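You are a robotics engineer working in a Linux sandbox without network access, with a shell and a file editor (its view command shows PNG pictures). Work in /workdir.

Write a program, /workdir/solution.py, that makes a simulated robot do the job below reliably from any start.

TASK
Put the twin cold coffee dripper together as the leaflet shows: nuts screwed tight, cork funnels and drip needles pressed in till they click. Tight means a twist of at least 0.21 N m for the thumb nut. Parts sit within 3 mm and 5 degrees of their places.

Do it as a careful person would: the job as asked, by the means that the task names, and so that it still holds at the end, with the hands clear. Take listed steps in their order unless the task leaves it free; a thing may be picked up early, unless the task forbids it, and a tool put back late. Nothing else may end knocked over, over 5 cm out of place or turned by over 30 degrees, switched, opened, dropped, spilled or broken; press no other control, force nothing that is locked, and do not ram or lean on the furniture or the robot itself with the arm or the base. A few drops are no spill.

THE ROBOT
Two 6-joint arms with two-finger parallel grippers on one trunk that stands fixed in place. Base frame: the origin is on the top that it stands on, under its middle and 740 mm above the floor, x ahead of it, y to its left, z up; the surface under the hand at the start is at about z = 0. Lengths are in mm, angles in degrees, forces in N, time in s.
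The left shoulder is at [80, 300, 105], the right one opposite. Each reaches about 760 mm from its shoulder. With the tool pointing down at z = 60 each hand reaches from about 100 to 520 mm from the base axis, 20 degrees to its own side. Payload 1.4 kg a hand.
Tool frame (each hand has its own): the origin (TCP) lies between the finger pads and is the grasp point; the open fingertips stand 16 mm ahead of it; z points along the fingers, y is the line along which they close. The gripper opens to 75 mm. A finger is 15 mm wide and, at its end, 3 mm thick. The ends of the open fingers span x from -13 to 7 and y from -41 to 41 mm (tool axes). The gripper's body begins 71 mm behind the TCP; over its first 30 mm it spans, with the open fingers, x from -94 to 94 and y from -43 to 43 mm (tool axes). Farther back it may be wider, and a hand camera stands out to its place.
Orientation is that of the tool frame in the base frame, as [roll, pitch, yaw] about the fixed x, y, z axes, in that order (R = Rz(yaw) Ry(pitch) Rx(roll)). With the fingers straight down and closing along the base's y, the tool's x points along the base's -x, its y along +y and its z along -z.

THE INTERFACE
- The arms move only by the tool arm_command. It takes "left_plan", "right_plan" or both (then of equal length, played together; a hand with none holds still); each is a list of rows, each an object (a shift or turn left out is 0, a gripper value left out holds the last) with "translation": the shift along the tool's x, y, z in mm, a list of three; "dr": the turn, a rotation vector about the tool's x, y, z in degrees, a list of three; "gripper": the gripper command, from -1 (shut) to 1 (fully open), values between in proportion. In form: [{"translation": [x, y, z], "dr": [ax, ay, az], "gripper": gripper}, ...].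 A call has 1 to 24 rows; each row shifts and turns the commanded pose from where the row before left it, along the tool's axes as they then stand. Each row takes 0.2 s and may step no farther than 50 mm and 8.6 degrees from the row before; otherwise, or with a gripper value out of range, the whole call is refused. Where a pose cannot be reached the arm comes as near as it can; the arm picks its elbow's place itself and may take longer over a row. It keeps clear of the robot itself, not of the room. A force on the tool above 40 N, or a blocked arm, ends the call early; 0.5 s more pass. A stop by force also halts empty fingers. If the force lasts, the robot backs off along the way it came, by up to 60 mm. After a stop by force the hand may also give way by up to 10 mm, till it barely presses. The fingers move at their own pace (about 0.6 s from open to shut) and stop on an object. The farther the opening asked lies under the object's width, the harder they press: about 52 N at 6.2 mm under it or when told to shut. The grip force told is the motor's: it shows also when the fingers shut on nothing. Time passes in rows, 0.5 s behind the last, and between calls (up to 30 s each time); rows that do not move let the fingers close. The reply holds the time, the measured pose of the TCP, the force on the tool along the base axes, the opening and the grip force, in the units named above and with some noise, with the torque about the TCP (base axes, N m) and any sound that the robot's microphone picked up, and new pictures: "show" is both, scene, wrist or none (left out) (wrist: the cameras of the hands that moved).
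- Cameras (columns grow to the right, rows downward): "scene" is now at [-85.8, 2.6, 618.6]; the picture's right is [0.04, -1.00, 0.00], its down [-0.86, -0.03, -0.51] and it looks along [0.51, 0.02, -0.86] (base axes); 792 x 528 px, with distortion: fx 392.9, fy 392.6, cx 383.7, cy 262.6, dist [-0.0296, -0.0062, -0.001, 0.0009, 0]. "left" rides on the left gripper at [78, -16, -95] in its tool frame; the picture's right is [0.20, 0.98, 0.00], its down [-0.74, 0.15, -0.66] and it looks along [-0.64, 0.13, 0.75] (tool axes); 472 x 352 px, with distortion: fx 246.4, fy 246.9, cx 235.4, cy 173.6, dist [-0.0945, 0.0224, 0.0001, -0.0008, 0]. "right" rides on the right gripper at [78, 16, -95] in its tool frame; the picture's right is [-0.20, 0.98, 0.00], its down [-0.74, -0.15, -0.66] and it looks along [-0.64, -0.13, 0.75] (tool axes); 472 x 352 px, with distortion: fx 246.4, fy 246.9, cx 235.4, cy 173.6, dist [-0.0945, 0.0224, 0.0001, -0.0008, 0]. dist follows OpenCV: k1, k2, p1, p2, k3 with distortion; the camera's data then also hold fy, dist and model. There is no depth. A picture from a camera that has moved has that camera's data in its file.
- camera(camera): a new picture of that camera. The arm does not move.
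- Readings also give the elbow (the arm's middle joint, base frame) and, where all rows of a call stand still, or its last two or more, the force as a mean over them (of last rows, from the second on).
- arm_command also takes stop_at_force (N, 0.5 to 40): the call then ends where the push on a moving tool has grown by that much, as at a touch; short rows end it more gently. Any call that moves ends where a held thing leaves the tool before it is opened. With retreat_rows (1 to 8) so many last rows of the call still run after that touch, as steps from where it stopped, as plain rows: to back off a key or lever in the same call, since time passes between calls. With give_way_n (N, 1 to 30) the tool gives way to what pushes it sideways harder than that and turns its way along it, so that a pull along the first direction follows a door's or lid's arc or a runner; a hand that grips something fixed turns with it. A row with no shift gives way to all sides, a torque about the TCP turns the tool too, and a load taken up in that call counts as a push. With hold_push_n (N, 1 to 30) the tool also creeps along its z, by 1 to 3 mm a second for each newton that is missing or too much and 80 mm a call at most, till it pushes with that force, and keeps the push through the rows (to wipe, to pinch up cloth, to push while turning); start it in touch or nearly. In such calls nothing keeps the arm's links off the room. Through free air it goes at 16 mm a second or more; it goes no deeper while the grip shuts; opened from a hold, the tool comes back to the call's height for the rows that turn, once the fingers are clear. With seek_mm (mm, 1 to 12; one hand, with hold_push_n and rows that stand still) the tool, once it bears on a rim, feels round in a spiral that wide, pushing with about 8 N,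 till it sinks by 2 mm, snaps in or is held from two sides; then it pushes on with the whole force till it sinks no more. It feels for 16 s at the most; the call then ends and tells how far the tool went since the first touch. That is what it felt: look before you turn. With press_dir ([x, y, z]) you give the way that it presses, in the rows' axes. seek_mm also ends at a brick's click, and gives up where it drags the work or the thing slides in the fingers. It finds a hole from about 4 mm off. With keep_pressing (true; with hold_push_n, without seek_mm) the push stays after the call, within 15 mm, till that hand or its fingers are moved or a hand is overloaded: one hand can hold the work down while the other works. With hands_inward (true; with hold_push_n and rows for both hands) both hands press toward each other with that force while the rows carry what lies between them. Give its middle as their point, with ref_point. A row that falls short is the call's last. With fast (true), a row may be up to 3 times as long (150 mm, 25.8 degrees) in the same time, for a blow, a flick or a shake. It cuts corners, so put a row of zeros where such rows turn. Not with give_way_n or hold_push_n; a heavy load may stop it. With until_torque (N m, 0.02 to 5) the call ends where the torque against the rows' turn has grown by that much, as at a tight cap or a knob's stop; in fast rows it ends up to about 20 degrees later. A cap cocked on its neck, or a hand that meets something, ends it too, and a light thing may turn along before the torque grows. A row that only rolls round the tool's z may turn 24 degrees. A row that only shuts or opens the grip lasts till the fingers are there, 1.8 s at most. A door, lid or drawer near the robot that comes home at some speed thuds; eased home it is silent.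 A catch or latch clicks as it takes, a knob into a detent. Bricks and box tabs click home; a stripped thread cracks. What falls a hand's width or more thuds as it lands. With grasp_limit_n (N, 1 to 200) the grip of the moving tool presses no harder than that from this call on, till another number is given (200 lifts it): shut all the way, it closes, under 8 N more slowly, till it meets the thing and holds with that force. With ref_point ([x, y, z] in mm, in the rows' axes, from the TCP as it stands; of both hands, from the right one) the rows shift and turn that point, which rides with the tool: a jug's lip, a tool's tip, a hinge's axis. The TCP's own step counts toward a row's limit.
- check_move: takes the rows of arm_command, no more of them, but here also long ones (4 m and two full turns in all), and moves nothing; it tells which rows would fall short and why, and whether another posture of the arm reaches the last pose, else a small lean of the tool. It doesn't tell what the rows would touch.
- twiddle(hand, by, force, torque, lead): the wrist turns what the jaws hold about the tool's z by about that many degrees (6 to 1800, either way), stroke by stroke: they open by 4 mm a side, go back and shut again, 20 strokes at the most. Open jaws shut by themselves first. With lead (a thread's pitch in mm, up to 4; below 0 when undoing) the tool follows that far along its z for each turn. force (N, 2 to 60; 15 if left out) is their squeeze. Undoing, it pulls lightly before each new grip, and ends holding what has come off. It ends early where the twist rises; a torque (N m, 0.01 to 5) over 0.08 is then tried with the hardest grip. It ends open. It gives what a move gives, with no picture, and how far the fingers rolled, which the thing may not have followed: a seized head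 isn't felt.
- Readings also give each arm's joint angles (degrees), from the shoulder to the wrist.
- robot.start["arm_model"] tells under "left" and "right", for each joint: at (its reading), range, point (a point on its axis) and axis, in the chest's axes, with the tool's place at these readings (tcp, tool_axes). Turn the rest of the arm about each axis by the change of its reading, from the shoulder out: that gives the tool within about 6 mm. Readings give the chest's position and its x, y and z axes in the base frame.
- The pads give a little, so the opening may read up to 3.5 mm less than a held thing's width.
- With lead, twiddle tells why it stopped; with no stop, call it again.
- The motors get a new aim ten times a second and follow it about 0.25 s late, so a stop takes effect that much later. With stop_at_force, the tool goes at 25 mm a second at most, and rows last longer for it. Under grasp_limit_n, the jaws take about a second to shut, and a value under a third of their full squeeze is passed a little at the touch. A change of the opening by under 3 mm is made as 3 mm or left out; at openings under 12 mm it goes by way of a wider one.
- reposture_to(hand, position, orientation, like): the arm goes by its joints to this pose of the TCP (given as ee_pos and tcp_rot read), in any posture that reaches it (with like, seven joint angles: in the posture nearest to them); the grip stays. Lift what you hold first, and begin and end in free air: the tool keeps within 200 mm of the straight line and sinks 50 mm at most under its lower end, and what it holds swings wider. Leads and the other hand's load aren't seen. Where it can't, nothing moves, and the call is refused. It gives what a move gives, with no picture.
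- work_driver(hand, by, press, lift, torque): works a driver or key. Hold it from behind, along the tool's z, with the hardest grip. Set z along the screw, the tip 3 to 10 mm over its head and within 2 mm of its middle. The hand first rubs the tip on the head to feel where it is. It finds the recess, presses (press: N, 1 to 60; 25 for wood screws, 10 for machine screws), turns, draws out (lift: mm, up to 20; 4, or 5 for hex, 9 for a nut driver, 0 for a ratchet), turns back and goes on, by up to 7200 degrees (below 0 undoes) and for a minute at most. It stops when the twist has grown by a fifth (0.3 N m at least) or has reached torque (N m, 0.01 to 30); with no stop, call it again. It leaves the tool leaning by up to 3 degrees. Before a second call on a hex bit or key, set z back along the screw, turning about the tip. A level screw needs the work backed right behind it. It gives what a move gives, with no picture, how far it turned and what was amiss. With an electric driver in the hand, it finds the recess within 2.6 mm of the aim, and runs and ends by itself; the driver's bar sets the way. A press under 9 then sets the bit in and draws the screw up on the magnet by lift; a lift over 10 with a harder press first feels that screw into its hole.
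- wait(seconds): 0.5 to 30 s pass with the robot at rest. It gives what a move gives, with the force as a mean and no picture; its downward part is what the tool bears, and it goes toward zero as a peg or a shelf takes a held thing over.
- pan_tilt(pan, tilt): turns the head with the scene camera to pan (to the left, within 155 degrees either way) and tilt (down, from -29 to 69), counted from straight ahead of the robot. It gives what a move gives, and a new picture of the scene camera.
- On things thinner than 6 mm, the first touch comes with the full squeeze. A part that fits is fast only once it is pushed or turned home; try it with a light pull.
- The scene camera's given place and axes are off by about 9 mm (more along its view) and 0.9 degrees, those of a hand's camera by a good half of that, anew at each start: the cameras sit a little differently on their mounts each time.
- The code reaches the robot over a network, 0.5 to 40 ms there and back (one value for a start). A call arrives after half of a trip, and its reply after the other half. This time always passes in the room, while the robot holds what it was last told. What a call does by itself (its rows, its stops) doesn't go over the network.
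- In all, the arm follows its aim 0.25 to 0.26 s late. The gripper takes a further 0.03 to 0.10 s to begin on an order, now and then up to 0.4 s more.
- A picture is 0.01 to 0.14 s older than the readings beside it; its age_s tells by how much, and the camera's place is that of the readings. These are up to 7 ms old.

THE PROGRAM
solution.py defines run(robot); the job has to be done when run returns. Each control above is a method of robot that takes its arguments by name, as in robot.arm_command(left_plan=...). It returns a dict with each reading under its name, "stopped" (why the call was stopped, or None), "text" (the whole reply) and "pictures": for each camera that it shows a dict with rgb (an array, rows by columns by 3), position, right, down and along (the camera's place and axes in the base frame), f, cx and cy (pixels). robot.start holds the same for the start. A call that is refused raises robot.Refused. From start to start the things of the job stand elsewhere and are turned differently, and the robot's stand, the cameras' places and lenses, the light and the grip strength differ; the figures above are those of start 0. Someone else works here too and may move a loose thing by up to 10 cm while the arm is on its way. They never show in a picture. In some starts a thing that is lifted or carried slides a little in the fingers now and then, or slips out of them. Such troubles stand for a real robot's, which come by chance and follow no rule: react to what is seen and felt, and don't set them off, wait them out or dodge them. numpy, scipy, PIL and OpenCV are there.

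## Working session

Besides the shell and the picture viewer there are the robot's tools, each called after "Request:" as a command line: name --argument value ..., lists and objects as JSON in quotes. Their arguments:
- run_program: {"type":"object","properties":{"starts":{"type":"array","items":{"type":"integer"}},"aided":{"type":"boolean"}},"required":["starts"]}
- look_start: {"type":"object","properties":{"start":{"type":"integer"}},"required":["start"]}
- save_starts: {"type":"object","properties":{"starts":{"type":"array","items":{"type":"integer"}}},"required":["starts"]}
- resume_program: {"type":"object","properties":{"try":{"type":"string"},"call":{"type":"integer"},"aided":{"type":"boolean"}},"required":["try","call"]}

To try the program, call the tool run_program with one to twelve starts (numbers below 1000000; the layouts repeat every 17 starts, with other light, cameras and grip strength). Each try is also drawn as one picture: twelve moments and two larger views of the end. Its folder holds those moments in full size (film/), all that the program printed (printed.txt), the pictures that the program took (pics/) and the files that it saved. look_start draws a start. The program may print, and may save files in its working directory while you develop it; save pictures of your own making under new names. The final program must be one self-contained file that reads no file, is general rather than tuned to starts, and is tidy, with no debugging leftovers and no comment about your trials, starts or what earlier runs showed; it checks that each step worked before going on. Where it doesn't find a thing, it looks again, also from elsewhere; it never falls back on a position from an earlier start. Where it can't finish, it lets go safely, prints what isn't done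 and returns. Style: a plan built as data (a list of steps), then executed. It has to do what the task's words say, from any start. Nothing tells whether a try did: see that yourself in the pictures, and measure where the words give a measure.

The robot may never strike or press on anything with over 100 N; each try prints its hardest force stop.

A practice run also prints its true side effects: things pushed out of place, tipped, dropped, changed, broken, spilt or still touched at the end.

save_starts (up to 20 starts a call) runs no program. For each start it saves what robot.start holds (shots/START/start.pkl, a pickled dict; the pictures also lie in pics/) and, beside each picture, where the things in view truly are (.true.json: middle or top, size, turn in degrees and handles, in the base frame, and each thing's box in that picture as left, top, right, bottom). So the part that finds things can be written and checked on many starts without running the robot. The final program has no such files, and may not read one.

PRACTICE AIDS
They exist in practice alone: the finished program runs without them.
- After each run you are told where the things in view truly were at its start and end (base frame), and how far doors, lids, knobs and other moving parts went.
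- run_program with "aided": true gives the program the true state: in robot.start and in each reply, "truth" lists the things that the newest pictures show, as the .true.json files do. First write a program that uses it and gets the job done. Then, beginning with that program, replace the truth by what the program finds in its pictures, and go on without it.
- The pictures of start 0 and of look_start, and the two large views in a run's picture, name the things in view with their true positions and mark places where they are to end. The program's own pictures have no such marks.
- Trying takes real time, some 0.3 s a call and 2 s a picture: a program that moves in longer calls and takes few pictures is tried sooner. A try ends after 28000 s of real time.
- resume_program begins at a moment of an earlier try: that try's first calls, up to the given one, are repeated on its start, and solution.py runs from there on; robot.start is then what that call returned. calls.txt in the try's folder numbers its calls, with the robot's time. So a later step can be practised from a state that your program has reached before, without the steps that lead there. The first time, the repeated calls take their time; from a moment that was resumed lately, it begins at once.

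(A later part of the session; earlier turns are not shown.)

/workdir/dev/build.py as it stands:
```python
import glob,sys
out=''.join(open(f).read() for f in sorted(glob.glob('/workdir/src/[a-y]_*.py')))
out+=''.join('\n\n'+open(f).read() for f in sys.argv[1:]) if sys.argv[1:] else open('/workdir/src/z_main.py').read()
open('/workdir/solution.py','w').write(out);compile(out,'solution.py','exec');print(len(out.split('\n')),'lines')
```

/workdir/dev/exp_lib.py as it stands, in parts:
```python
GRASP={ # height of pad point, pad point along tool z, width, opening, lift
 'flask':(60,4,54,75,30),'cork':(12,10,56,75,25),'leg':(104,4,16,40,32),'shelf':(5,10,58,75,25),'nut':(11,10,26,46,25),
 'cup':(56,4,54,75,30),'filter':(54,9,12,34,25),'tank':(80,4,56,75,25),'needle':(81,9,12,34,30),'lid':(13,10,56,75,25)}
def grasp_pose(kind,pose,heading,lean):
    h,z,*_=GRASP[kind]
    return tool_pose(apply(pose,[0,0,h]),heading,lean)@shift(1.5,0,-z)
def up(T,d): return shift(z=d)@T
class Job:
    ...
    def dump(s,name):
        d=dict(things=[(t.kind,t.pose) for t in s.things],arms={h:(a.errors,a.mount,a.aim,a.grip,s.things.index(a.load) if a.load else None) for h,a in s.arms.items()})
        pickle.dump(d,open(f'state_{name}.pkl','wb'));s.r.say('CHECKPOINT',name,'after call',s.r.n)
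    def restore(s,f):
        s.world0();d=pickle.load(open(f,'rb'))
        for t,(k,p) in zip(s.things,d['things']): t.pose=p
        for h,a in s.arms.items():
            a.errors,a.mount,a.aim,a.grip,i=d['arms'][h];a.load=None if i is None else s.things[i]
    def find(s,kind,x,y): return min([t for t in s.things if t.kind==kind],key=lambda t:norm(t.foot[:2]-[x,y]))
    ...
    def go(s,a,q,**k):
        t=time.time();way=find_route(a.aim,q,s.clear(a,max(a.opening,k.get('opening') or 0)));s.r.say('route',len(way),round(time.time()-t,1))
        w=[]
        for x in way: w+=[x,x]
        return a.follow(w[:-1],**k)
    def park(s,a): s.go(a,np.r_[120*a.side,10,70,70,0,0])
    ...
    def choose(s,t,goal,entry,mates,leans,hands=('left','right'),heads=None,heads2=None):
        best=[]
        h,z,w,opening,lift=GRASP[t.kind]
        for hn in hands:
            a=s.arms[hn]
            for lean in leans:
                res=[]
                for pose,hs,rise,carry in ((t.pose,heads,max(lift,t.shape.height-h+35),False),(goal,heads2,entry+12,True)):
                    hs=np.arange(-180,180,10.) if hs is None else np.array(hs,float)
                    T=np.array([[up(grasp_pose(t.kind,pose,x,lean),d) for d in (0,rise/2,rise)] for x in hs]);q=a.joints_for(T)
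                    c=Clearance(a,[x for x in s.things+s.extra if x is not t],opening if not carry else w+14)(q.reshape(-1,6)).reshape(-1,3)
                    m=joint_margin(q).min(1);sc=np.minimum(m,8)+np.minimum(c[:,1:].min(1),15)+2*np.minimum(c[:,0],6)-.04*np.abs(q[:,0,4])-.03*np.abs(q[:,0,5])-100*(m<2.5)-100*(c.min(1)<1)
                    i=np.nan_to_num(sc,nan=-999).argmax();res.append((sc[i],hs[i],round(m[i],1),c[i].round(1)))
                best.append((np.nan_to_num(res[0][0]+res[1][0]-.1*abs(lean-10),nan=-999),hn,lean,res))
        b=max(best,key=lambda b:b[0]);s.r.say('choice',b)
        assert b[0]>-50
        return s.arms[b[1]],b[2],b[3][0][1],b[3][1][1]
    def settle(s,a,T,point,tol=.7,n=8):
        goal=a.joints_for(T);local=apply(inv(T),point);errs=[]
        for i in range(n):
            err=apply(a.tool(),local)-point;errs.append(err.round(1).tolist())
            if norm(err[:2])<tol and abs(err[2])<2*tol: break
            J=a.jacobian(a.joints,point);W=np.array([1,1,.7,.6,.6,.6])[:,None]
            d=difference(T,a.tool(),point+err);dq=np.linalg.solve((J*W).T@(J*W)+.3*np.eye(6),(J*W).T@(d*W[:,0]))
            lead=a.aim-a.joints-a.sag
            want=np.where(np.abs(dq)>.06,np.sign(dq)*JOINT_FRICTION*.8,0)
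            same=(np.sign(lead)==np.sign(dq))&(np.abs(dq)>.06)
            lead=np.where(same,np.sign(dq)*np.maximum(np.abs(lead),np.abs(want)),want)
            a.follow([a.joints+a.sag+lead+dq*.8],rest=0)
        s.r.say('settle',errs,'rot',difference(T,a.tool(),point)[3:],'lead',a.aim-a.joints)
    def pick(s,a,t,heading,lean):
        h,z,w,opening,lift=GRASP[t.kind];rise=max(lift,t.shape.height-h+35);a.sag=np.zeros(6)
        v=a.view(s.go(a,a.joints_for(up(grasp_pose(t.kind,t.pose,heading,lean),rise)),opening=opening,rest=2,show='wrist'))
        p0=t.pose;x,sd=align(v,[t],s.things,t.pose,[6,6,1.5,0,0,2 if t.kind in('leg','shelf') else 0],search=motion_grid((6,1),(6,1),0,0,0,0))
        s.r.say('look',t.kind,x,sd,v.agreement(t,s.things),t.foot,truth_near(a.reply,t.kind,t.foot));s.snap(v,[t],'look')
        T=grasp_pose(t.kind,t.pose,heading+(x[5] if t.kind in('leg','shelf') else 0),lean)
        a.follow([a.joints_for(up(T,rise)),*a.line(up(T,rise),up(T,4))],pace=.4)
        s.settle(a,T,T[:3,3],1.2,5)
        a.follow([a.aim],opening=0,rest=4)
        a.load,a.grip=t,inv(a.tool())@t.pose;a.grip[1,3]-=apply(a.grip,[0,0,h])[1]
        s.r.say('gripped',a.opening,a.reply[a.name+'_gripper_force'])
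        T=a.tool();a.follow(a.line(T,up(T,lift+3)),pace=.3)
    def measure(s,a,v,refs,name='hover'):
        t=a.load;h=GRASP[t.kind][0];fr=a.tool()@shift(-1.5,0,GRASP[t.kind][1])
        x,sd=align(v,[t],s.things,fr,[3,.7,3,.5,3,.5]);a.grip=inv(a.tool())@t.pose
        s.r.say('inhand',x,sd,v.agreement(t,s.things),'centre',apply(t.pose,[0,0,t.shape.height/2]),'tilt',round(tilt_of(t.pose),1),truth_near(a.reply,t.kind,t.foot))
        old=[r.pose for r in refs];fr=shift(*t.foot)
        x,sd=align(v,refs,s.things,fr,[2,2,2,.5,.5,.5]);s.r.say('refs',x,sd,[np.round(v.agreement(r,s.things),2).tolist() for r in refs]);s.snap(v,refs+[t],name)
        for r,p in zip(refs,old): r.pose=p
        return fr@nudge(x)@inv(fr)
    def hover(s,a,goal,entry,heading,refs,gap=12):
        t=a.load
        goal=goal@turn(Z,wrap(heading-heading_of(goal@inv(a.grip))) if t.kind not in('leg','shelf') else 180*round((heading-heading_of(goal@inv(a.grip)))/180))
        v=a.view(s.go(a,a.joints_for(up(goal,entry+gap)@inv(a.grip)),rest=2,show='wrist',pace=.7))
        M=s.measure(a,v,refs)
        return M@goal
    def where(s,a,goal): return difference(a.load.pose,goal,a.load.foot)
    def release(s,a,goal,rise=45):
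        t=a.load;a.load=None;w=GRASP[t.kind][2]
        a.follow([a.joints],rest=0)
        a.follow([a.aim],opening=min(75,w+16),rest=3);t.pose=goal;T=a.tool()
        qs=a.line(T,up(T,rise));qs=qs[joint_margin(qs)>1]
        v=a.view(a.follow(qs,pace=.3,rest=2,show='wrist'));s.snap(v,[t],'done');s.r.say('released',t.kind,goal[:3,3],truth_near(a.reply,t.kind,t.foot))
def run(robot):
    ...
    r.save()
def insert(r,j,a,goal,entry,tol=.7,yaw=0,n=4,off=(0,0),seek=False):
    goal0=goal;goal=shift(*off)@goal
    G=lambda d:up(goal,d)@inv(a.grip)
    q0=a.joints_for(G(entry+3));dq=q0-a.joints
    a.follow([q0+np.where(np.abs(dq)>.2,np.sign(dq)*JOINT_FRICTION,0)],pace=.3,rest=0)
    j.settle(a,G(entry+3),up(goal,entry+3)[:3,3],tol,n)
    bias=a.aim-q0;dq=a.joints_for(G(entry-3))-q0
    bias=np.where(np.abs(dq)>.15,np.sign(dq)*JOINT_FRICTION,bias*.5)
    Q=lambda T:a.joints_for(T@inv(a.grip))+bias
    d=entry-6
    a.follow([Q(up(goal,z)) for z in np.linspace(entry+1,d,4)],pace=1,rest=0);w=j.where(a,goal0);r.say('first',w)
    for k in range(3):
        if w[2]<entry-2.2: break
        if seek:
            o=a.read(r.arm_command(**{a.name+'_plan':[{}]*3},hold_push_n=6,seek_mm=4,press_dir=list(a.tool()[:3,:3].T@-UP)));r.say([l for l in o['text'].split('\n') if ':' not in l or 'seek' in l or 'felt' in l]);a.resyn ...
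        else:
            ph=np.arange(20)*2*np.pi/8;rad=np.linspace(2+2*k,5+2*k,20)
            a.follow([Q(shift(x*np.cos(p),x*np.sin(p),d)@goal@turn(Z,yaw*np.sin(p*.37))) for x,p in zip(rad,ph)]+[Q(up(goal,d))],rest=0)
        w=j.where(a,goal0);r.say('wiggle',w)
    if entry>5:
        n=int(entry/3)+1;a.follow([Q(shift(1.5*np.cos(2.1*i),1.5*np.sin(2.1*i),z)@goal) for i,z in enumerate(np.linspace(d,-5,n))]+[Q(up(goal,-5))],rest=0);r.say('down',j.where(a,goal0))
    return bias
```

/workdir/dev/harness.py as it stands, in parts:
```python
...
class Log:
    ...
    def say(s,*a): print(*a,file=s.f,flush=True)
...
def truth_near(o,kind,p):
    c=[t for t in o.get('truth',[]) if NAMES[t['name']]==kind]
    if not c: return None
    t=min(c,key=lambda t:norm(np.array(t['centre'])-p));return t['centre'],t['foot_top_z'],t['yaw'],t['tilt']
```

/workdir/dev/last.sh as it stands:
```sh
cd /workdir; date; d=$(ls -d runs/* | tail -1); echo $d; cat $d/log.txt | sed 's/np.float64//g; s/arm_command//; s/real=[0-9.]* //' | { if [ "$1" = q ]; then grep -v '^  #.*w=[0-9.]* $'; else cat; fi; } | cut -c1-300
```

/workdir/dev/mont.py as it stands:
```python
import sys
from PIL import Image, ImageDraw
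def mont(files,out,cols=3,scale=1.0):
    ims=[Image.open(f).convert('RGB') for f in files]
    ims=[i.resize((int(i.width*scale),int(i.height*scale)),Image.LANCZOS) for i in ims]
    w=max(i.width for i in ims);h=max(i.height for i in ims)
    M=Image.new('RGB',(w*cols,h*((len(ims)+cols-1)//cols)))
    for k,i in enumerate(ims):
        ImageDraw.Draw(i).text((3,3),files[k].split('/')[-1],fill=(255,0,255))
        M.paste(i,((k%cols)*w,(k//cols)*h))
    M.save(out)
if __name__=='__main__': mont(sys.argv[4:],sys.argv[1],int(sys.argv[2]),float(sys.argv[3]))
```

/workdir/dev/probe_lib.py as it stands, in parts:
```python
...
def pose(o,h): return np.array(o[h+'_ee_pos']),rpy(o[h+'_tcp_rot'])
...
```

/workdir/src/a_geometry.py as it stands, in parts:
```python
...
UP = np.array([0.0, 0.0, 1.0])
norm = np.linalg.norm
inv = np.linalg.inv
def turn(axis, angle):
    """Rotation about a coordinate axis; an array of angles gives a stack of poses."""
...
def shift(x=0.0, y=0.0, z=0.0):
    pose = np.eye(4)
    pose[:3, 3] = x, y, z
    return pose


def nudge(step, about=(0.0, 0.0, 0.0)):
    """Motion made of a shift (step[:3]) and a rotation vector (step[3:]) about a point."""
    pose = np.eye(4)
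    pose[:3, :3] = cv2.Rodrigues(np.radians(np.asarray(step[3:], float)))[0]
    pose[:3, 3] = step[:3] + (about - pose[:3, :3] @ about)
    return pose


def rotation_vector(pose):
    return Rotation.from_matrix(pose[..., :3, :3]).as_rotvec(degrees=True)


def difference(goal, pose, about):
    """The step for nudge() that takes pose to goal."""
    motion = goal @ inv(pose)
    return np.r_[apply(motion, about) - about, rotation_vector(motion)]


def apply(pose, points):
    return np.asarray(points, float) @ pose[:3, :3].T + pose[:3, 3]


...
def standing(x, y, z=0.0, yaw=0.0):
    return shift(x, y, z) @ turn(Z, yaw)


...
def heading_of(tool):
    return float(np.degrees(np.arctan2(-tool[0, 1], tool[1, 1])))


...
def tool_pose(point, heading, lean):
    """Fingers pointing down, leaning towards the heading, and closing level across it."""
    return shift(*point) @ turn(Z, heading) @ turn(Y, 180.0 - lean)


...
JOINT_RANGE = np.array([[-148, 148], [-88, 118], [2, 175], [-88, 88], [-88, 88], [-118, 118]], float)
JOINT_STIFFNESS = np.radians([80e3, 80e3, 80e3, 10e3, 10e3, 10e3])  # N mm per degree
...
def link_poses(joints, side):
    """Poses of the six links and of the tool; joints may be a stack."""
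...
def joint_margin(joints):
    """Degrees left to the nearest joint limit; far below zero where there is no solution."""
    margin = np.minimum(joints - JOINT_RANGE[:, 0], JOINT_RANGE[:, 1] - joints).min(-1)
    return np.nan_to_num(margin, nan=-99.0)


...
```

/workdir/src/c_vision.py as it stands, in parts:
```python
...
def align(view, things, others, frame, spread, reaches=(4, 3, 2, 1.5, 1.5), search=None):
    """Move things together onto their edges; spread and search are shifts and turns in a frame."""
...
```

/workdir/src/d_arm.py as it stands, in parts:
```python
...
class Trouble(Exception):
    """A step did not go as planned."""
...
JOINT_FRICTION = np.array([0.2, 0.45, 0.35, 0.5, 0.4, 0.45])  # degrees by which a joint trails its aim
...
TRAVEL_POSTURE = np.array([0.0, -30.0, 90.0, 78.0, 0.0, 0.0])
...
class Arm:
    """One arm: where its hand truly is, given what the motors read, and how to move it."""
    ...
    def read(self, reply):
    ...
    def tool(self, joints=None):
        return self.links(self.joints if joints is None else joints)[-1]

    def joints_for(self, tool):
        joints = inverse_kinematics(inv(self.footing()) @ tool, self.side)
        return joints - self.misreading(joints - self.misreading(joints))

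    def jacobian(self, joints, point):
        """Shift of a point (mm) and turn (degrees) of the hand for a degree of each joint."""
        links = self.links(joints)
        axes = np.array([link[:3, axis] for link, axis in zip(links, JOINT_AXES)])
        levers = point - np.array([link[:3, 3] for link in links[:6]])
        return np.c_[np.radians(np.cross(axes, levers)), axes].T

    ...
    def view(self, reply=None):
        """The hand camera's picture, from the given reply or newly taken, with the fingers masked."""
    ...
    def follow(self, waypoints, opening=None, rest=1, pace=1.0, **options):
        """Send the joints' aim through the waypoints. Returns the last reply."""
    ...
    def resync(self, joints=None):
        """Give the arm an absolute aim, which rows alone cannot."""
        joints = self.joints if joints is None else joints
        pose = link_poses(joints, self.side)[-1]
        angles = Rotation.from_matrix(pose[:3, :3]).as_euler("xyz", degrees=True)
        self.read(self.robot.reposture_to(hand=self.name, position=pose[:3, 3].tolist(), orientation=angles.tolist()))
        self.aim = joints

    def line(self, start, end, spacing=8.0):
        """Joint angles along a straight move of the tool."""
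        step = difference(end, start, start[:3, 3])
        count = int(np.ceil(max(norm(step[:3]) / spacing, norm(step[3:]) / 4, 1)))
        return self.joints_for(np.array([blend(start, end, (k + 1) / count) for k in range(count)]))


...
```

View /tmp/m.png

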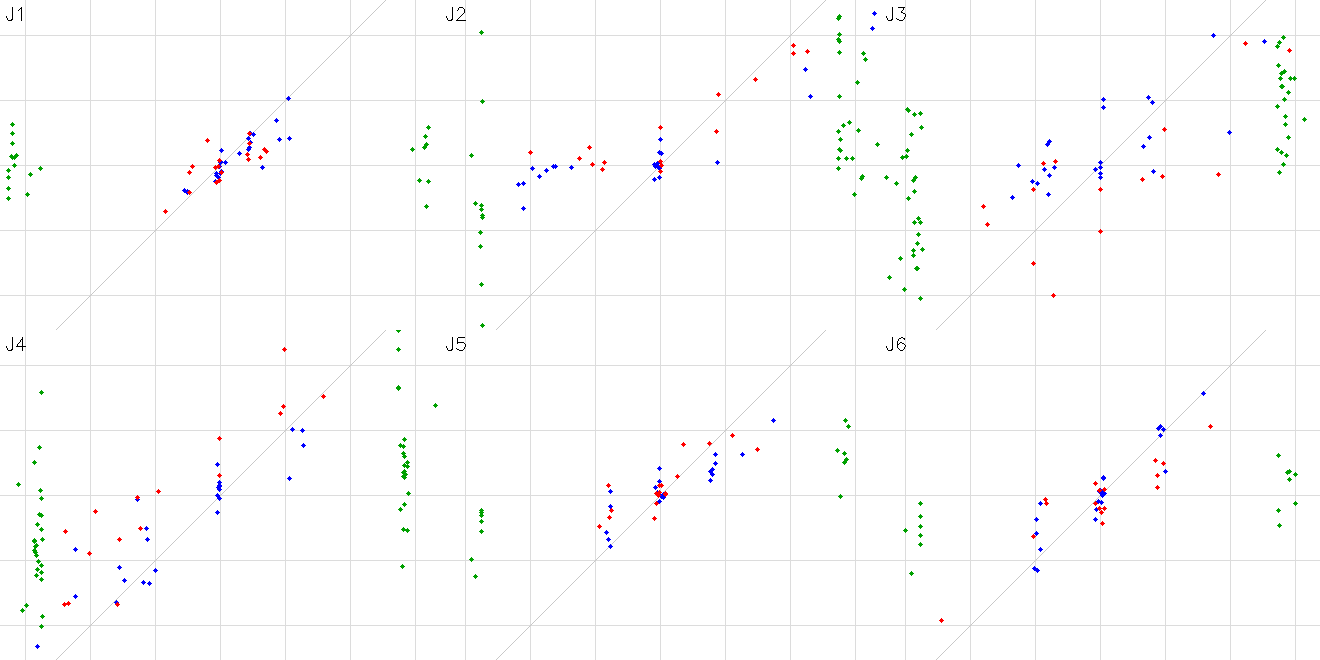

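```bash
cd /workdir
cat > dev/e3.py <<'EOF'
def rowsend(a,aims,**k):
    poses=link_poses(np.array([a.aim]+list(aims)),a.side)[-1];st=inv(poses[:-1])@poses[1:]
    o=a.read(a.robot.arm_command(**{a.name+'_plan':[{"translation":s[:3,3].tolist(),"dr":v.tolist()} for s,v in zip(st,rotation_vector(st))]},**k));a.aim=aims[-1];return o
def run(robot):
    r=Log(robot);rng=np.random.default_rng(1);out=[]
    a=Arm(r,'right');a.follow([np.r_[a.joints[0],TRAVEL_POSTURE[1:]]])
    F=JOINT_FRICTION
    for lean,z in ((20,200),(40,300)):
        q0=a.joints_for(tool_pose((330,-200,z),20,lean));a.follow([np.r_[q0[0],TRAVEL_POSTURE[1:]],q0])
        # settling in time
        for s in (1,-1):
            rowsend(a,[q0+s*1.2]);seq=[a.joints-a.aim]
            for i in range(3): a.read(r.wait(seconds=.5));seq.append(a.joints-a.aim)
            r.say('time',s,np.array(seq))
        schemes={'uni':lambda q:[q-4*F,q-4*F,q,q],'dith':lambda q:[q+k*F for k in(3,-2.4,1.8,-1.3,.9,-.5,0)],'plain':lambda q:[q,q]}
        for name,f in schemes.items():
            for trial in range(4):
                goal=q0+rng.normal(0,.6,6);aim=goal+(F if name=='uni' else 0);E=[];Q=[]
                for it in range(4):
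                    rowsend(a,f(aim));e=goal-a.joints;E.append(a.tool()[:3,3]-a.tool(goal)[:3,3]);Q.append(a.joints-aim);aim=aim+e
                r.say(name,np.array(E).round(1).tolist());out.append((lean,name,E,Q))
    pickle.dump(out,open('out.pkl','wb'))
EOF
python3 dev/build.py dev/harness.py dev/e3.py
```

```text
789 lines
```

Request:
run_program --starts '[0]' --aided true

```text
start 0: the program ran to its end; ended at 157 s after 115 calls; force stops 0; side effects: none; picture: runs/015_start0/film.png
truly, at the start (base frame, mm): dripper shelf middle [245.0, -30.0, 17.0], turned -90.0 degrees; dripper leg middle [490.0, 20.0, 76.0], turned -90.0 degrees; coffee flask middle [113.0, -52.0, 36.0], turned -65.0 degrees; grounds cup middle [398.0, 277.0, 34.0], turned -13.0 degrees; mesh filter middle [231.0, 335.0, 30.0], turned 12.0 degrees; water tank middle [506.0, 275.0, 48.0], turned -175.0 degrees; tank lid middle [464.0, 172.0, 8.0], turned 104.0 degrees; dripper leg middle [490.0, -80.0, 76.0], turned -90.0 degrees; coffee flask middle [235.0, -333.0, 36.0], turned -85.0 degrees; grounds cup middle [339.0, -254.0, 34.0], turned -24.0 degrees; mesh filter middle [132.0, -232.0, 30.0], turned -8.0 degrees; water tank middle [653.0, -326.0, 48.0], turned -99.0 degrees; tank lid middle [477.0, -155.0, 8.0], turned -170.0 degrees; cork funnel middle [106.0, 101.0, 8.0], turned 166.0 degrees; thumb nut middle [200.0, 244.0, 8.0], turned -12.0 degrees; drip needle middle [230.0, -217.0, 52.0], turned 90.0 degrees
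truly, at the end (base frame, mm): dripper shelf middle [245.0, -30.0, 17.0], turned -90.0 degrees; dripper leg middle [490.0, 20.0, 76.0], turned -90.0 degrees; coffee flask middle [113.0, -52.0, 36.0], turned -65.0 degrees; grounds cup middle [398.0, 277.0, 34.0], turned -13.0 degrees; mesh filter middle [231.0, 335.0, 30.0], turned 12.0 degrees; water tank middle [506.0, 275.0, 48.0], turned -175.0 degrees; tank lid middle [464.0, 172.0, 8.0], turned 104.0 degrees; dripper leg middle [490.0, -80.0, 76.0], turned -90.0 degrees; coffee flask middle [235.0, -333.0, 36.0], turned -85.0 degrees; grounds cup middle [339.0, -254.0, 34.0], turned -24.0 degrees; mesh filter middle [132.0, -232.0, 30.0], turned -8.0 degrees; water tank middle [653.0, -326.0, 48.0], turned -99.0 degrees; tank lid middle [477.0, -155.0, 8.0], turned -170.0 degrees; cork funnel middle [106.0, 101.0, 8.0], turned 166.0 degrees; thumb nut middle [200.0, 244.0, 8.0], turned -12.0 degrees; drip needle middle [230.0, -217.0, 52.0], turned 90.0 degrees
```

```bash
sh /workdir/dev/last.sh q; cd /workdir; python3 - <<'EOF'
import pickle,numpy as np,glob
np.set_printoptions(precision=2,suppress=True,linewidth=200)
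o=pickle.load(open(sorted(glob.glob('runs/*'))[-1]+'/out.pkl','rb'))
for lean in (20,40):
  for n in ('uni','dith','plain'):
    Q=np.array([x[3] for x in o if x[1]==n and x[0]==lean]);print(lean,n,'mean',Q.mean((0,1)),'sd',Q.std((0,1)),'step sd',np.diff(Q,axis=1).std((0,1)))
EOF
```

```text
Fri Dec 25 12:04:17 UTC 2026
runs/015_start0
time 1 [[ 0.33 -0.48  0.06 -0.51 -0.    0.35]
 [ 0.39 -0.48  0.13 -0.48  0.11  0.41]
 [ 0.39 -0.48  0.16 -0.51  0.11  0.41]
 [ 0.39 -0.39  0.06 -0.4   0.11  0.41]]
time -1 [[ 0.53  0.09  1.13 -0.18  0.49  0.67]
 [ 0.47  0.1   1.1  -0.15  0.47  0.61]
 [ 0.47  0.1   1.07 -0.13  0.47  0.61]
 [ 0.47  0.13  1.02 -0.11  0.51  0.7 ]]
uni [[-0.2, 1.3, 0.4], [-1.1, -0.3, -1.6], [-1.2, -0.5, 2.2], [0.1, -1.1, -0.8]]
uni [[-1.4, 0.3, -0.2], [-1.0, -1.4, 0.5], [0.2, 0.7, 1.6], [-0.6, 0.1, -0.4]]
uni [[-1.9, -0.2, -0.3], [0.0, 0.5, 0.6], [1.0, -0.1, -2.0], [-1.4, -0.7, 0.6]]
uni [[-2.9, -1.6, -0.6], [0.7, 1.2, -2.1], [0.4, -1.0, -0.4], [-0.4, 1.0, 2.5]]
dith [[-0.6, -1.3, 0.3], [1.1, 1.3, 0.3], [-1.8, 1.0, -2.4], [0.2, -0.9, 2.2]]
dith [[-2.0, 0.9, -2.2], [1.4, 1.8, 2.0], [1.0, -0.6, 0.8], [-1.5, -1.2, -0.9]]
dith [[0.8, 1.1, -0.6], [-0.9, -0.1, 0.1], [-1.8, 0.2, 0.7], [1.7, -1.5, -0.7]]
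dith [[-0.2, 0.2, -1.3], [-1.3, 0.4, -1.2], [0.8, 2.0, 2.6], [-1.5, -1.3, -1.3]]
plain [[-1.2, 0.3, 2.2], [0.1, 0.0, -1.0], [0.1, -0.2, -1.0], [-0.3, 0.4, -1.3]]
plain [[1.0, -0.3, -0.7], [0.9, -0.0, -0.8], [-1.5, 1.2, -0.7], [-1.2, 0.5, -0.0]]
plain [[-4.4, 1.7, 0.3], [-1.0, -0.5, -1.4], [1.4, -0.2, -0.1], [1.8, 0.2, 0.1]]
plain [[0.6, 1.7, -0.6], [-1.6, 0.2, -0.5], [-1.3, -0.0, -0.4], [-0.5, -0.8, -0.1]]
time 1 [[ 0.55 -0.22 -0.88  0.06  0.41  0.34]
 [ 0.55 -0.22 -0.88  0.06  0.41  0.34]
 [ 0.55 -0.23 -0.84  0.04  0.41  0.34]
 [ 0.55 -0.23 -0.84  0.04  0.41  0.34]]
time -1 [[ 0.7   0.76 -0.23  0.8   0.64  0.67]
 [ 0.69  0.77 -0.24  0.79  0.63  0.67]
 [ 0.69  0.79 -0.28  0.82  0.63  0.67]
 [ 0.69  0.8  -0.32  0.84  0.63  0.67]]
uni [[0.5, 2.4, -0.6], [-0.3, 0.2, 2.6], [-1.0, -2.6, -1.9], [-0.8, 2.9, 0.1]]
uni [[-1.0, 2.3, -3.5], [-0.4, -0.4, 3.0], [-0.1, 0.4, -1.3], [-0.7, -1.0, 1.6]]
uni [[-1.4, 0.7, -0.8], [0.0, 0.7, -0.3], [0.1, 0.6, 0.2], [-0.3, -1.7, -0.2]]
uni [[-2.3, -0.5, -1.3], [-0.7, 0.6, 0.7], [2.5, 1.5, -0.8], [0.7, -0.0, -0.6]]
dith [[-0.4, 1.8, -0.8], [0.6, -0.7, -0.7], [-0.4, 0.2, 0.2], [-1.1, 0.3, 1.6]]
dith [[-1.5, 1.5, -2.7], [-0.1, 0.7, 1.3], [1.4, -0.1, -1.5], [0.3, -0.9, 1.1]]
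dith [[-1.5, 1.9, -0.5], [1.0, -0.6, -0.2], [-0.9, -0.1, -1.2], [1.9, 0.7, 2.1]]
dith [[-1.3, 2.2, -1.0], [-0.3, -0.5, 2.2], [2.2, 0.1, -1.5], [-1.6, 0.3, -1.0]]
plain [[1.2, 2.9, -3.4], [-2.0, -0.5, 2.1], [-1.3, -1.6, 1.8], [-0.2, 0.5, -0.2]]
plain [[-2.5, 1.7, 2.4], [0.6, 0.7, -0.9], [0.9, -0.1, -1.1], [0.7, -0.0, -1.2]]
plain [[-0.8, 2.0, -0.0], [-0.3, -0.3, -0.0], [-0.3, -0.3, -0.0], [-0.1, -0.3, -0.0]]
plain [[2.4, 1.2, -2.7], [0.0, 0.3, -1.5], [-0.8, 0.2, 0.4], [-1.6, -0.6, 2.8]]
20 uni mean [ 0.   -0.74 -0.02 -0.41 -0.09  0.03] sd [0.13 0.25 0.28 0.19 0.13 0.17] step sd [0.15 0.24 0.33 0.31 0.13 0.21]
20 dith mean [ 0.29 -0.08  0.21 -0.09  0.21  0.28] sd [0.22 0.2  0.33 0.17 0.17 0.27] step sd [0.27 0.25 0.49 0.21 0.25 0.42]
20 plain mean [ 0.3  -0.28  0.44 -0.17  0.1   0.19] sd [0.18 0.3  0.19 0.28 0.28 0.25] step sd [0.13 0.13 0.15 0.22 0.26 0.21]
40 uni mean [ 0.4  -0.33 -0.4  -0.22  0.21  0.2 ] sd [0.24 0.3  0.42 0.21 0.2  0.22] step sd [0.32 0.24 0.34 0.19 0.23 0.3 ]
40 dith mean [ 0.5  -0.12  0.34 -0.19  0.31  0.24] sd [0.15 0.17 0.3  0.19 0.17 0.18] step sd [0.2  0.26 0.33 0.18 0.25 0.26]
40 plain mean [ 0.51 -0.19  0.42 -0.34  0.35  0.31] sd [0.21 0.35 0.26 0.26 0.21 0.29] step sd [0.12 0.25 0.21 0.21 0.14 0.25]
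```

```bash
cd /workdir
ls runs/014_start0/*.png runs/014_start0/pics/*.png | tr '\n' ' '; python3 dev/mont.py /tmp/m.png 2 0.75 runs/013_start0/v02* runs/014_start0/v01* runs/014_start0/v02* runs/014_start0/v08* 
```

```text
runs/014_start0/film.png runs/014_start0/pics/111_right.png runs/014_start0/pics/116_left.png runs/014_start0/pics/122_left.png runs/014_start0/pics/133_left.png runs/014_start0/pics/135_left.png runs/014_start0/pics/140_left.png runs/014_start0/pics/158_left.png runs/014_start0/pics/160_left.png runs/014_start0/pics/165_left.png runs/014_start0/pics/176_left.png runs/014_start0/v01_look.png runs/014_start0/v02_hover.png runs/014_start0/v03_done.png runs/014_start0/v04_look.png runs/014_start0/v05_hover.png runs/014_start0/v06_done.png runs/014_start0/v07_look.png runs/014_start0/v08_hover.png runs/014_start0/v09_done.png 
```

View /tmp/m.png

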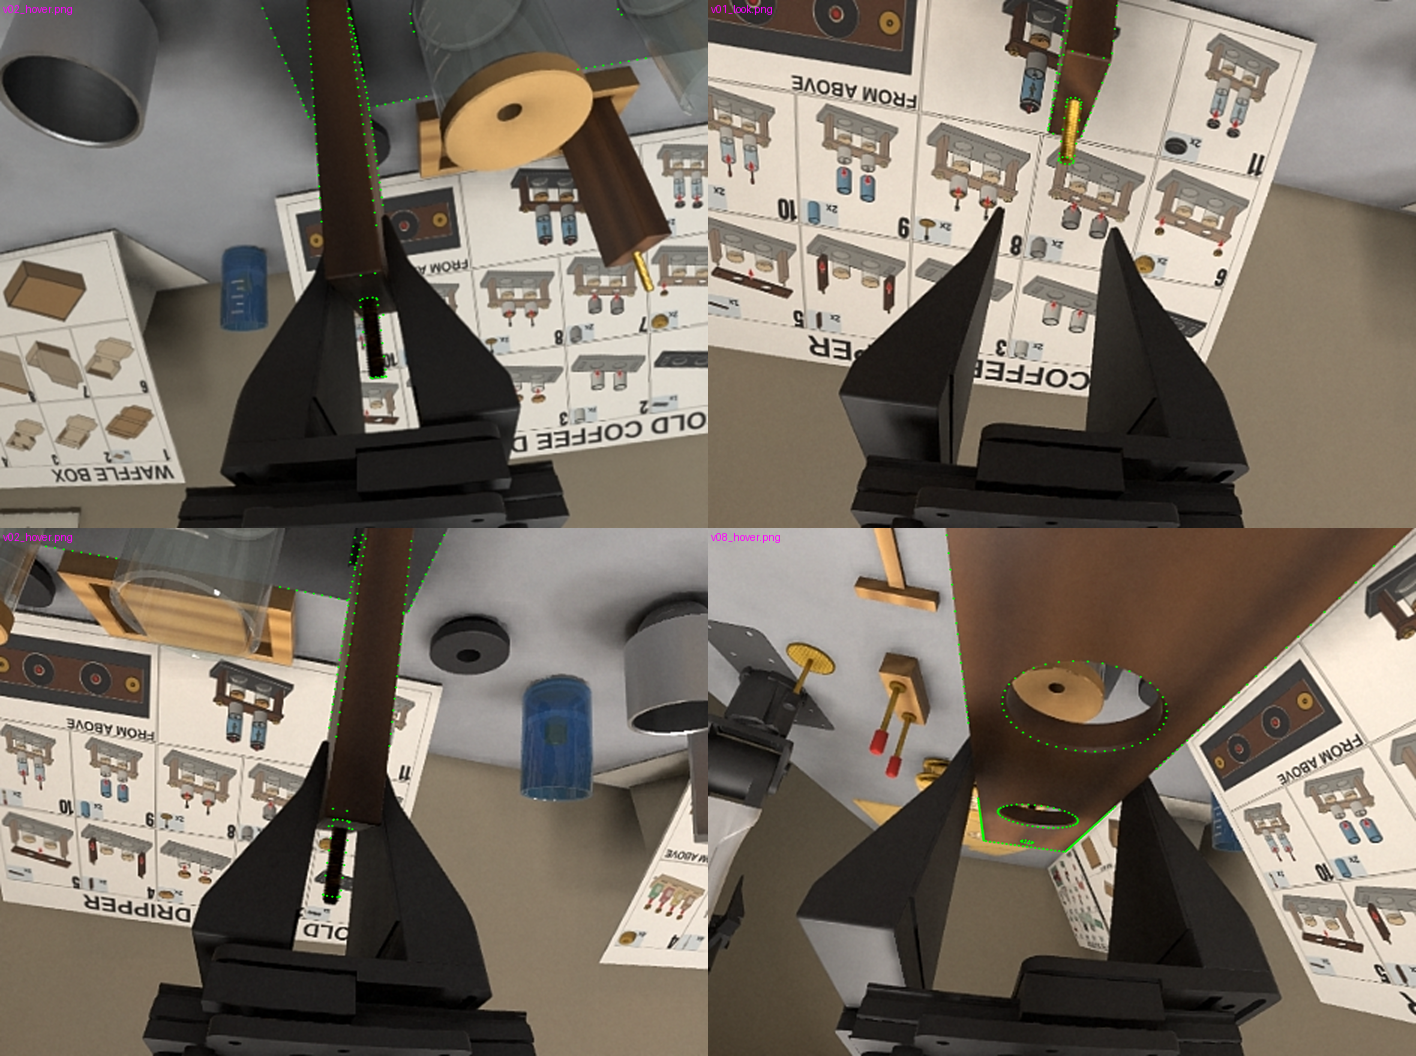

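```bash
cd /workdir; python3 - <<'EOF'
s=open('dev/exp_lib.py').read()
s=s[:s.index('def insert(')]
i=s.index("    def settle(s,a,T");k=s.index("    def pick(")
s=s[:i]+'''    def glide(s,a,Ts,force=0,point=None,rest=0,**k):
        q=a.joints_for(np.array(Ts));assert joint_margin(q).min()>-3,q
        ff=np.degrees(a.jacobian(a.joints,point)[:3].T@(-UP*force))/JOINT_STIFFNESS if force else 0
        return a.follow(np.clip(q+a.bias+ff,JOINT_RANGE[:,0]+.2,JOINT_RANGE[:,1]-.2),rest=rest,**k)
    def settle(s,a,T,point,tol=1.2,n=3):
        errs=[]
        for i in range(n+1):
            err=apply(a.tool()@inv(T),point)-point;errs.append(err.round(1).tolist())
            if i==n or norm(err[:2])<tol and abs(err[2])<1.5*tol: break
            a.bias=a.bias+.8*(a.joints_for(T)-a.joints);s.glide(a,[T])
        s.r.say('settle',errs,'rot',difference(T,a.tool(),point)[3:],'bias',a.bias)
'''+s[k:]
s=s.replace("rise=max(lift,t.shape.height-h+35);a.sag=np.zeros(6)","rise=max(lift,t.shape.height-h+35);a.bias=np.zeros(6)")
s=s.replace("v=a.view(s.go(a,a.joints_for(up(grasp_pose(t.kind,t.pose,heading,lean),rise)),opening=opening,rest=2,show='wrist'))","H=next(H for H in [up(grasp_pose(t.kind,t.pose,heading,lean+e),rise) for e in range(0,40,5)] if joint_margin(a.joints_for(H))>2)\n        v=a.view(s.go(a,a.joints_for(H),opening=opening,rest=1,show='wrist'))")
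s=s.replace("a.follow([a.joints_for(up(T,rise)),*a.line(up(T,rise),up(T,4))],pace=.4)\n        s.settle(a,T,T[:3,3],1.2,5)","a.follow(a.line(H,up(T,1.5),15),rest=0)\n        s.settle(a,T,T[:3,3],1.5,3)")
s=s.replace("((t.pose,heads,max(lift,t.shape.height-h+35),False),(goal,heads2,entry+12,True))","((t.pose,heads,lift,False),(goal,heads2,entry+10,True))")
s=s.replace("'leg':(104,4,16,40,32)","'leg':(102,4,16,40,22)").replace("-.1*abs(lean-10)","-.3*abs(lean-10)").replace("np.minimum(m,8)","np.minimum(m,6)").replace("gap=12","gap=10")
s=s.replace("x,sd=align(v,[t],s.things,fr,[3,.7,3,.5,3,.5])","x,sd=align(v,[t],s.things,fr,[.7,.5,.7,.5,1,.5],(2,1.5,1.5))")
s=s.replace("[6,6,1.5,0,0","[6,6,.7,0,0").replace("qs=a.line(T,up(T,rise));qs=qs[joint_margin(qs)>1]","qs=next(qs for qs in [a.line(T,up(T,rise)@turn(Y,-e),15) for e in range(0,40,4)] if joint_margin(qs).min()>1)")
s=s.replace("a.follow(qs,pace=.3,rest=2,show='wrist')","a.follow(qs,rest=1,show='wrist')").replace("T=a.tool();a.follow(a.line(T,up(T,lift+3)),pace=.3)","T=a.tool();s.glide(a,[up(T,d) for d in np.linspace(0,lift+3,4)[1:]])")
s+='''
def insert(r,j,a,goal,entry,radius=0,off=(0,0),depth=None,corner=0,tries=8):
    t=a.load;G=lambda P:P@inv(a.grip);a.bias=np.zeros(6);h=np.radians(heading_of(G(goal)));u=-np.array([np.cos(h),np.sin(h),0]);s=np.cross(UP,u);c=goal[:3,3]
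    def P(z,o=0,th=0,d=0):
        m=nudge(np.r_[(u+corner*s)*d+UP*z+o,(s-corner*u)*th],c+u*radius+corner*8*s);return G(m@goal)
    th=4 if radius else 0;z0=None
    for k in range(tries):
        o=np.r_[off,0]+(1.3*np.sqrt(k)*np.array([np.cos(2.4*k),np.sin(2.4*k),0]));d=-2.5 if th else 0
        j.glide(a,[P(entry+4,o,th,d)]);T=P(entry+4,o,th,d);j.settle(a,T,apply(T@a.grip,[0,0,0]),1.3,2)
        if th:
            j.glide(a,[P(entry,o,th,d),P(entry-5,o,th,d)]);r.say(' touch',j.where(a,goal))
            j.glide(a,[P(entry-6,o,th,x) for x in(1,4,7)]);r.say(' drag',j.where(a,goal))
            j.glide(a,[P(entry-7,o,th/2,6),P(entry-8,o,0,4),P(entry-9,o,0,0)])
        else: j.glide(a,[P(z,o) for z in(entry,entry-4,entry-8)])
        w=j.where(a,goal);r.say('try',k,w)
        if w[2]<entry-3.5: break
    else: raise Trouble('not in')
    o=np.r_[w[:2],0]*.5;end=-3 if depth is None else depth
    if entry-8>end:
        j.glide(a,[P(z,o) for z in np.linspace(entry-8,end,int((entry-end)/5)+1)[1:]]);r.say('down',j.where(a,goal))
def press(r,j,a,goal,forces,at=0):
    T=a.tool()
    for F in forces:
        o=j.glide(a,[T],F,a.load.foot+UP*at);r.say('press',F,j.where(a,goal))
        if 'heard' in o: break
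    j.glide(a,[a.tool()]);r.say('relaxed',j.where(a,goal))
'''
open('dev/exp_lib.py','w').write(s)
EOF
cat > dev/e2.py <<'EOF'
def experiment(r,j):
    j.restore('/workdir/runs/013_start0/state_leg-115.pkl');L,R=j.arms['left'],j.arms['right']
    for y in (20,-80): j.find('flask',370,y).pose=standing(370,y-1,19)
    j.find('cork',370,-80).pose=standing(370,-81,83.4);j.find('leg',370,-145).pose=standing(370,-145,8);j.park(R);R.resync(R.aim);L.resync(L.aim)
    t=j.find('leg',490,20);goal=j.base.pose@shift(0,115,8)
    a,lean,h1,h2=j.choose(t,goal,16,[j.base],[15,20,25,30,35,40],['left'],[0],[0])
    j.pick(a,t,h1,lean);g=j.hover(a,goal,16,h2,[j.base]);j.dump(f'leghover');insert(r,j,a,g,16,28,corner=1);j.release(a,goal);j.dump(f'legs')
    t=j.find('cork',106,101);fl=j.find('flask',370,20);goal=fl.pose@shift(0,0,72-7.6)
    a,lean,h1,h2=j.choose(t,goal,7.6,[fl],[10,15,20,30,40],['left'])
    j.pick(a,t,h1,lean);g=j.hover(a,goal,7.6,h2,[j.base,fl]);insert(r,j,a,g,7.6,24,off=(1,2));press(r,j,a,g,(8,16,22,28))
    j.release(a,goal);j.dump('cork2')
    t=j.find('shelf',245,-30);goal=j.base.pose@shift(0,0,126)
    a,lean,h1,h2=j.choose(t,goal,26,[],[5,10,15,20,25,30],['left'],[-90,90],[-90,90])
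    j.pick(a,t,h1,lean);g=j.hover(a,goal,26,h2,[x for x in j.things if x.kind in('base','leg rack','needle rack','needle')]);j.dump('shelfhover');insert(r,j,a,g,26);j.release(a,goal);j.dump('shelf')
    t=j.find('nut',200,244);goal=j.base.pose@shift(0,115,136)
    a,lean,h1,h2=j.choose(t,goal,8,[],[0],['left'])
    j.pick(a,t,h1,lean);g=j.hover(a,goal,16,h2,[x for x in j.things if x.kind in('shelf','leg')],4);j.dump('nuthover')
EOF
python3 dev/build.py dev/harness.py dev/exp_lib.py dev/e2.py
```

```text
917 lines
```

Request:
resume_program --try "013_start0" --call 84 --aided true

```text
start 0: the program ran to its end; ended at 247 s after 65 calls; force stops 0; side effects: cd funnel0 is still touched; picture: runs/016_start0/film.png
truly, at the start (base frame, mm): dripper shelf middle [245.0, -30.0, 17.0], turned -90.0 degrees; dripper leg middle [490.0, 20.0, 76.0], turned -90.0 degrees; coffee flask middle [113.0, -52.0, 36.0], turned -65.0 degrees; grounds cup middle [398.0, 277.0, 34.0], turned -13.0 degrees; mesh filter middle [231.0, 335.0, 30.0], turned 12.0 degrees; water tank middle [506.0, 275.0, 48.0], turned -175.0 degrees; tank lid middle [464.0, 172.0, 8.0], turned 104.0 degrees; dripper leg middle [490.0, -80.0, 76.0], turned -90.0 degrees; coffee flask middle [235.0, -333.0, 36.0], turned -85.0 degrees; grounds cup middle [339.0, -254.0, 34.0], turned -24.0 degrees; mesh filter middle [132.0, -232.0, 30.0], turned -8.0 degrees; water tank middle [653.0, -326.0, 48.0], turned -99.0 degrees; tank lid middle [477.0, -155.0, 8.0], turned -170.0 degrees; cork funnel middle [106.0, 101.0, 8.0], turned 166.0 degrees; thumb nut middle [200.0, 244.0, 8.0], turned -12.0 degrees; drip needle middle [230.0, -217.0, 52.0], turned 90.0 degrees
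truly, at the end (base frame, mm): dripper shelf middle [245.0, -30.0, 17.0], turned -90.0 degrees; dripper leg middle [370.0, 85.0, 80.0], turned -90.0 degrees; coffee flask middle [371.0, 20.0, 55.0], turned -92.0 degrees; grounds cup middle [398.0, 277.0, 34.0], turned -13.0 degrees; water tank middle [506.0, 275.0, 48.0], turned -175.0 degrees; tank lid middle [464.0, 172.0, 8.0], turned 104.0 degrees; dripper leg middle [370.0, -145.0, 80.0], turned -90.0 degrees; coffee flask middle [370.0, -81.0, 55.0], turned -26.0 degrees; grounds cup middle [339.0, -254.0, 34.0], turned -24.0 degrees; mesh filter middle [132.0, -232.0, 30.0], turned -8.0 degrees; water tank middle [653.0, -326.0, 48.0], turned -99.0 degrees; tank lid middle [477.0, -155.0, 8.0], turned -170.0 degrees; cork funnel middle [370.0, 20.0, 98.0], turned -165.0 degrees; thumb nut middle [200.0, 244.0, 8.0], turned -12.0 degrees; drip needle middle [230.0, -217.0, 52.0], turned 90.0 degrees; cork funnel middle [370.0, -81.0, 92.0], turned 58.0 degrees
CRASH
```

```bash
sh /workdir/dev/last.sh q
```

```text
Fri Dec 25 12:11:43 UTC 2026
runs/016_start0
route 2 0.1
choice ((56.82115195066768), 'left', 30, [((31.468030351580587), (0.0), (17.0), array([32.5, 32.5, 32.5])), ((31.35312159908709), (0.0), (32.3), array([21.5, 27.4, 37.2]))])
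route 2 0.1
look leg [ 0.11  2.11 -0.38  0.   -0.    0.44] [0.69 0.1  0.45 0.   0.   0.23] (0.7948717948717948, 117) [490.11  22.11   3.62] ([490.0, 20.0, 76.0], [4.0, 148.0], -90.0, 0)
settle [[-2.0, -0.7, 5.5], [0.3, -1.1, 2.2]] rot [ 0.23  0.55 -0.08] bias [ 0.28  0.22  0.56 -0.66  0.35 -0.28]
gripped 15.3 51.7
route 3 0.1
inhand [-1.21  0.08  0.2   0.06 -0.81  0.07] [0.37 0.11 0.38 0.1  0.41 0.16] (0.8333333333333334, 168) centre [369.92  84.09 109.  ] tilt 0.4 ([369.0, 85.0, 109.0], [37.0, 182.0], -90.0, 1)
refs [ 0.62 -0.12 -0.94 -0.05 -0.07 -0.23] [0.58 0.19 0.6  0.23 0.44 0.21] [[0.96, 81.0]]
CHECKPOINT leghover after call 11
settle [[-0.7, -0.8, 0.6]] rot [ 0.26 -0.38  0.32] bias [0. 0. 0. 0. 0. 0.]
 touch [-1.02  1.51 17.75  3.89 -3.65 -0.32]
 drag [-2.61 -2.66 18.1   4.42 -4.93  0.35]
try 0 [ 1.8   0.89 12.09  0.04 -0.9   0.5 ]
down [ 2.03  1.37  1.05 -0.03 -0.5   0.44]
released leg [370.  85.   8.] ([370.0, 85.0, 80.0], [8.0, 152.0], -90.0, 0)
CHECKPOINT legs after call 19
choice ((57.60086564580521), 'left', 10, [((29.579178701739043), (-70.0), (35.1), array([ 4.4, 16.9, 29.4])), ((28.021686944066165), (-40.0), (7.5), array([ 8.5, 10.1, 16.7]))])
route 2 0.0
look cork [ 0.2  -0.97 -1.08  0.    0.   -0.  ] [0.14 0.19 0.33 0.   0.   0.  ] (0.9777777777777777, 135) [106.2  100.03  -1.08] ([106.0, 101.0, 8.0], [0.0, 16.0], 166.0, 0)
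settle [[1.2, -1.6, 4.2], [0.4, 0.5, -0.8]] rot [ 0.07  0.19 -0.13] bias [ 0.    0.3   0.58 -0.55  0.25  0.16]
gripped 54.6 52.4
route 2 0.0
inhand [-0.29  0.09  0.16 -0.06 -0.17  0.01] [0.28 0.13 0.38 0.33 0.33 0.5 ] (0.8130081300813008, 123) centre [371.37  20.93 111.71] tilt 0.5 ([371.0, 21.0, 112.0], [104.0, 120.0], -165.0, 0)
refs [ 0.08  0.45 -0.33 -0.22 -0.5   0.11] [0.16 0.11 0.21 0.07 0.11 0.06] [[0.9, 273.0], [0.9, 112.0]]
settle [[0.9, -0.9, -4.0], [-0.3, 0.5, -1.2]] rot [-0.02  0.06 -0.03] bias [ 0.03 -0.94  0.78 -0.46  0.03 -0.03]
 touch [ 2.36  0.18  6.53 -2.75 -3.22 -0.09]
 drag [-0.96  3.32  5.87 -3.44 -4.07 -0.09]
try 0 [-0.4   2.07  6.67 -0.94 -0.87 -0.1 ]
settle [[-1.3, -0.2, -2.7], [-1.1, -0.2, -2.7], [-1.4, -0.7, -0.4]] rot [-0.22 -0.03  0.14] bias [ 0.13 -1.16  0.19 -0.22 -0.2   0.01]
 touch [ 2.28  0.49  7.17 -3.   -3.53  0.01]
 drag [-3.06  5.96  6.8  -3.25 -3.84  0.01]
try 1 [-1.06  3.74  8.16 -0.77 -1.27 -0.03]
settle [[0.1, 0.0, 2.2], [0.8, 0.4, 1.8]] rot [ 0.1   0.35 -0.06] bias [ 0.17 -1.21  0.66 -0.63 -0.11 -0.08]
 touch [ 4.69 -1.23  8.23 -2.85 -3.65  0.05]
 drag [-1.66  3.    6.84 -3.24 -4.11 -0.05]
try 2 [ 1.88  1.09  6.17 -0.92 -1.28  0.25]
settle [[0.6, -0.3, -0.1]] rot [ 0.31  0.17 -0.28] bias [ 0.17 -1.21  0.66 -0.63 -0.11 -0.08]
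 touch [ 3.49  2.8   8.88 -3.05 -3.61  0.31]
 drag [ 1.64  4.29  9.04 -3.73 -4.59  0.23]
try 3 [-0.28  6.25  7.62 -0.59 -0.9   0.25]
settle [[2.5, 1.8, -0.4], [1.0, -0.2, 1.8]] rot [0.17 0.43 0.04] bias [-0.1  -1.23  0.61 -0.45 -0.04 -0.33]
 touch [ 0.45 -0.33  7.15 -2.74 -3.5  -0.05]
 drag [-4.87  4.72  6.5  -3.07 -3.75 -0.07]
try 4 [-3.32  1.04  8.02 -0.96 -1.14  0.13]
settle [[-2.6, -1.4, -0.4], [-0.7, -1.6, 1.8], [-1.4, 1.1, 2.8]] rot [0.03 0.13 0.07] bias [ 0.34 -0.54 -0.25  0.18  0.01  0.21]
 touch [ 4.68 -0.45  8.8  -2.66 -3.28 -0.07]
 drag [ 0.49  4.51  6.67 -2.98 -3.53 -0.09]
try 5 [ 2.64  2.3   6.91 -0.67 -0.7   0.02]
settle [[0.9, -0.6, 1.1]] rot [ 0.1   0.08 -0.01] bias [ 0.34 -0.54 -0.25  0.18  0.01  0.21]
 touch [ 3.48  1.94  6.84 -2.87 -3.24 -0.01]
 drag [-2.24  7.24  4.11 -3.19 -3.63 -0.01]
try 6 [-3.    7.35  7.57 -0.41 -0.54  0.04]
settle [[1.4, 2.6, -0.8], [-0.3, 0.4, -0.1]] rot [-0.05 -0.02 -0.13] bias [ 0.02 -0.57 -0.34  0.16 -0.14 -0.25]
 touch [ 0.81 -2.24  6.82 -2.64 -3.21  0.13]
 drag [-3.31  1.77  6.09 -2.96 -3.6   0.13]
try 7 [-1.31 -0.56  6.62 -0.68 -1.11  0.07]
Traceback (most recent call last):
  File "solution.py", line 869, in run
    try: experiment(r,j)
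         ~~~~~~~~~~^^^^^
  File "solution.py", line 909, in experiment
    j.pick(a,t,h1,lean);g=j.hover(a,goal,7.6,h2,[j.base,fl]);insert(r,j,a,g,7.6,24,off=(1,2));press(r,j,a,g,(8,16,22,28))
                                                             ~~~~~~^^^^^^^^^^^^^^^^^^^^^^^^^^
  File "solution.py", line 888, in insert
    else: raise Trouble('not in')
          ^^^^^^^^^^^^^^^^^^^^^^^
<run_path>.Trouble: not in
```

```bash
cd /workdir
python3 - <<'EOF'
s=open('dev/exp_lib.py').read()
s=s.replace("if w[2]<entry-3.5: break","if w[2]<entry-3.5 or tries==1: break")
open('dev/exp_lib.py','w').write(s)
s=open('dev/e2.py').read()
L=s.split('\n')
L[1]="    j.restore('/workdir/runs/016_start0/state_legs.pkl');L,R=j.arms['left'],j.arms['right']"
del L[2:7]
s='\n'.join(L).replace("insert(r,j,a,g,7.6,24,off=(1,2))","insert(r,j,a,g,7.6,0,off=(1,2),tries=1,depth=9)")
s+='''    insert(r,j,a,g,16,tries=1,depth=9);press(r,j,a,g,(3,6));j.dump('nuton')
    o=a.read(r.twiddle(hand='left',by=720,force=15,torque=.3,lead=1.0));r.say(o['text'][-500:]);r.say(difference(a.tool()@a.grip,g,g[:3,3]),truth_near(o,'nut',g[:3,3]));r.camera(camera='left')
'''
open('dev/e2.py','w').write(s)
EOF
python3 dev/build.py dev/harness.py dev/exp_lib.py dev/e2.py
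```

```text
914 lines
```

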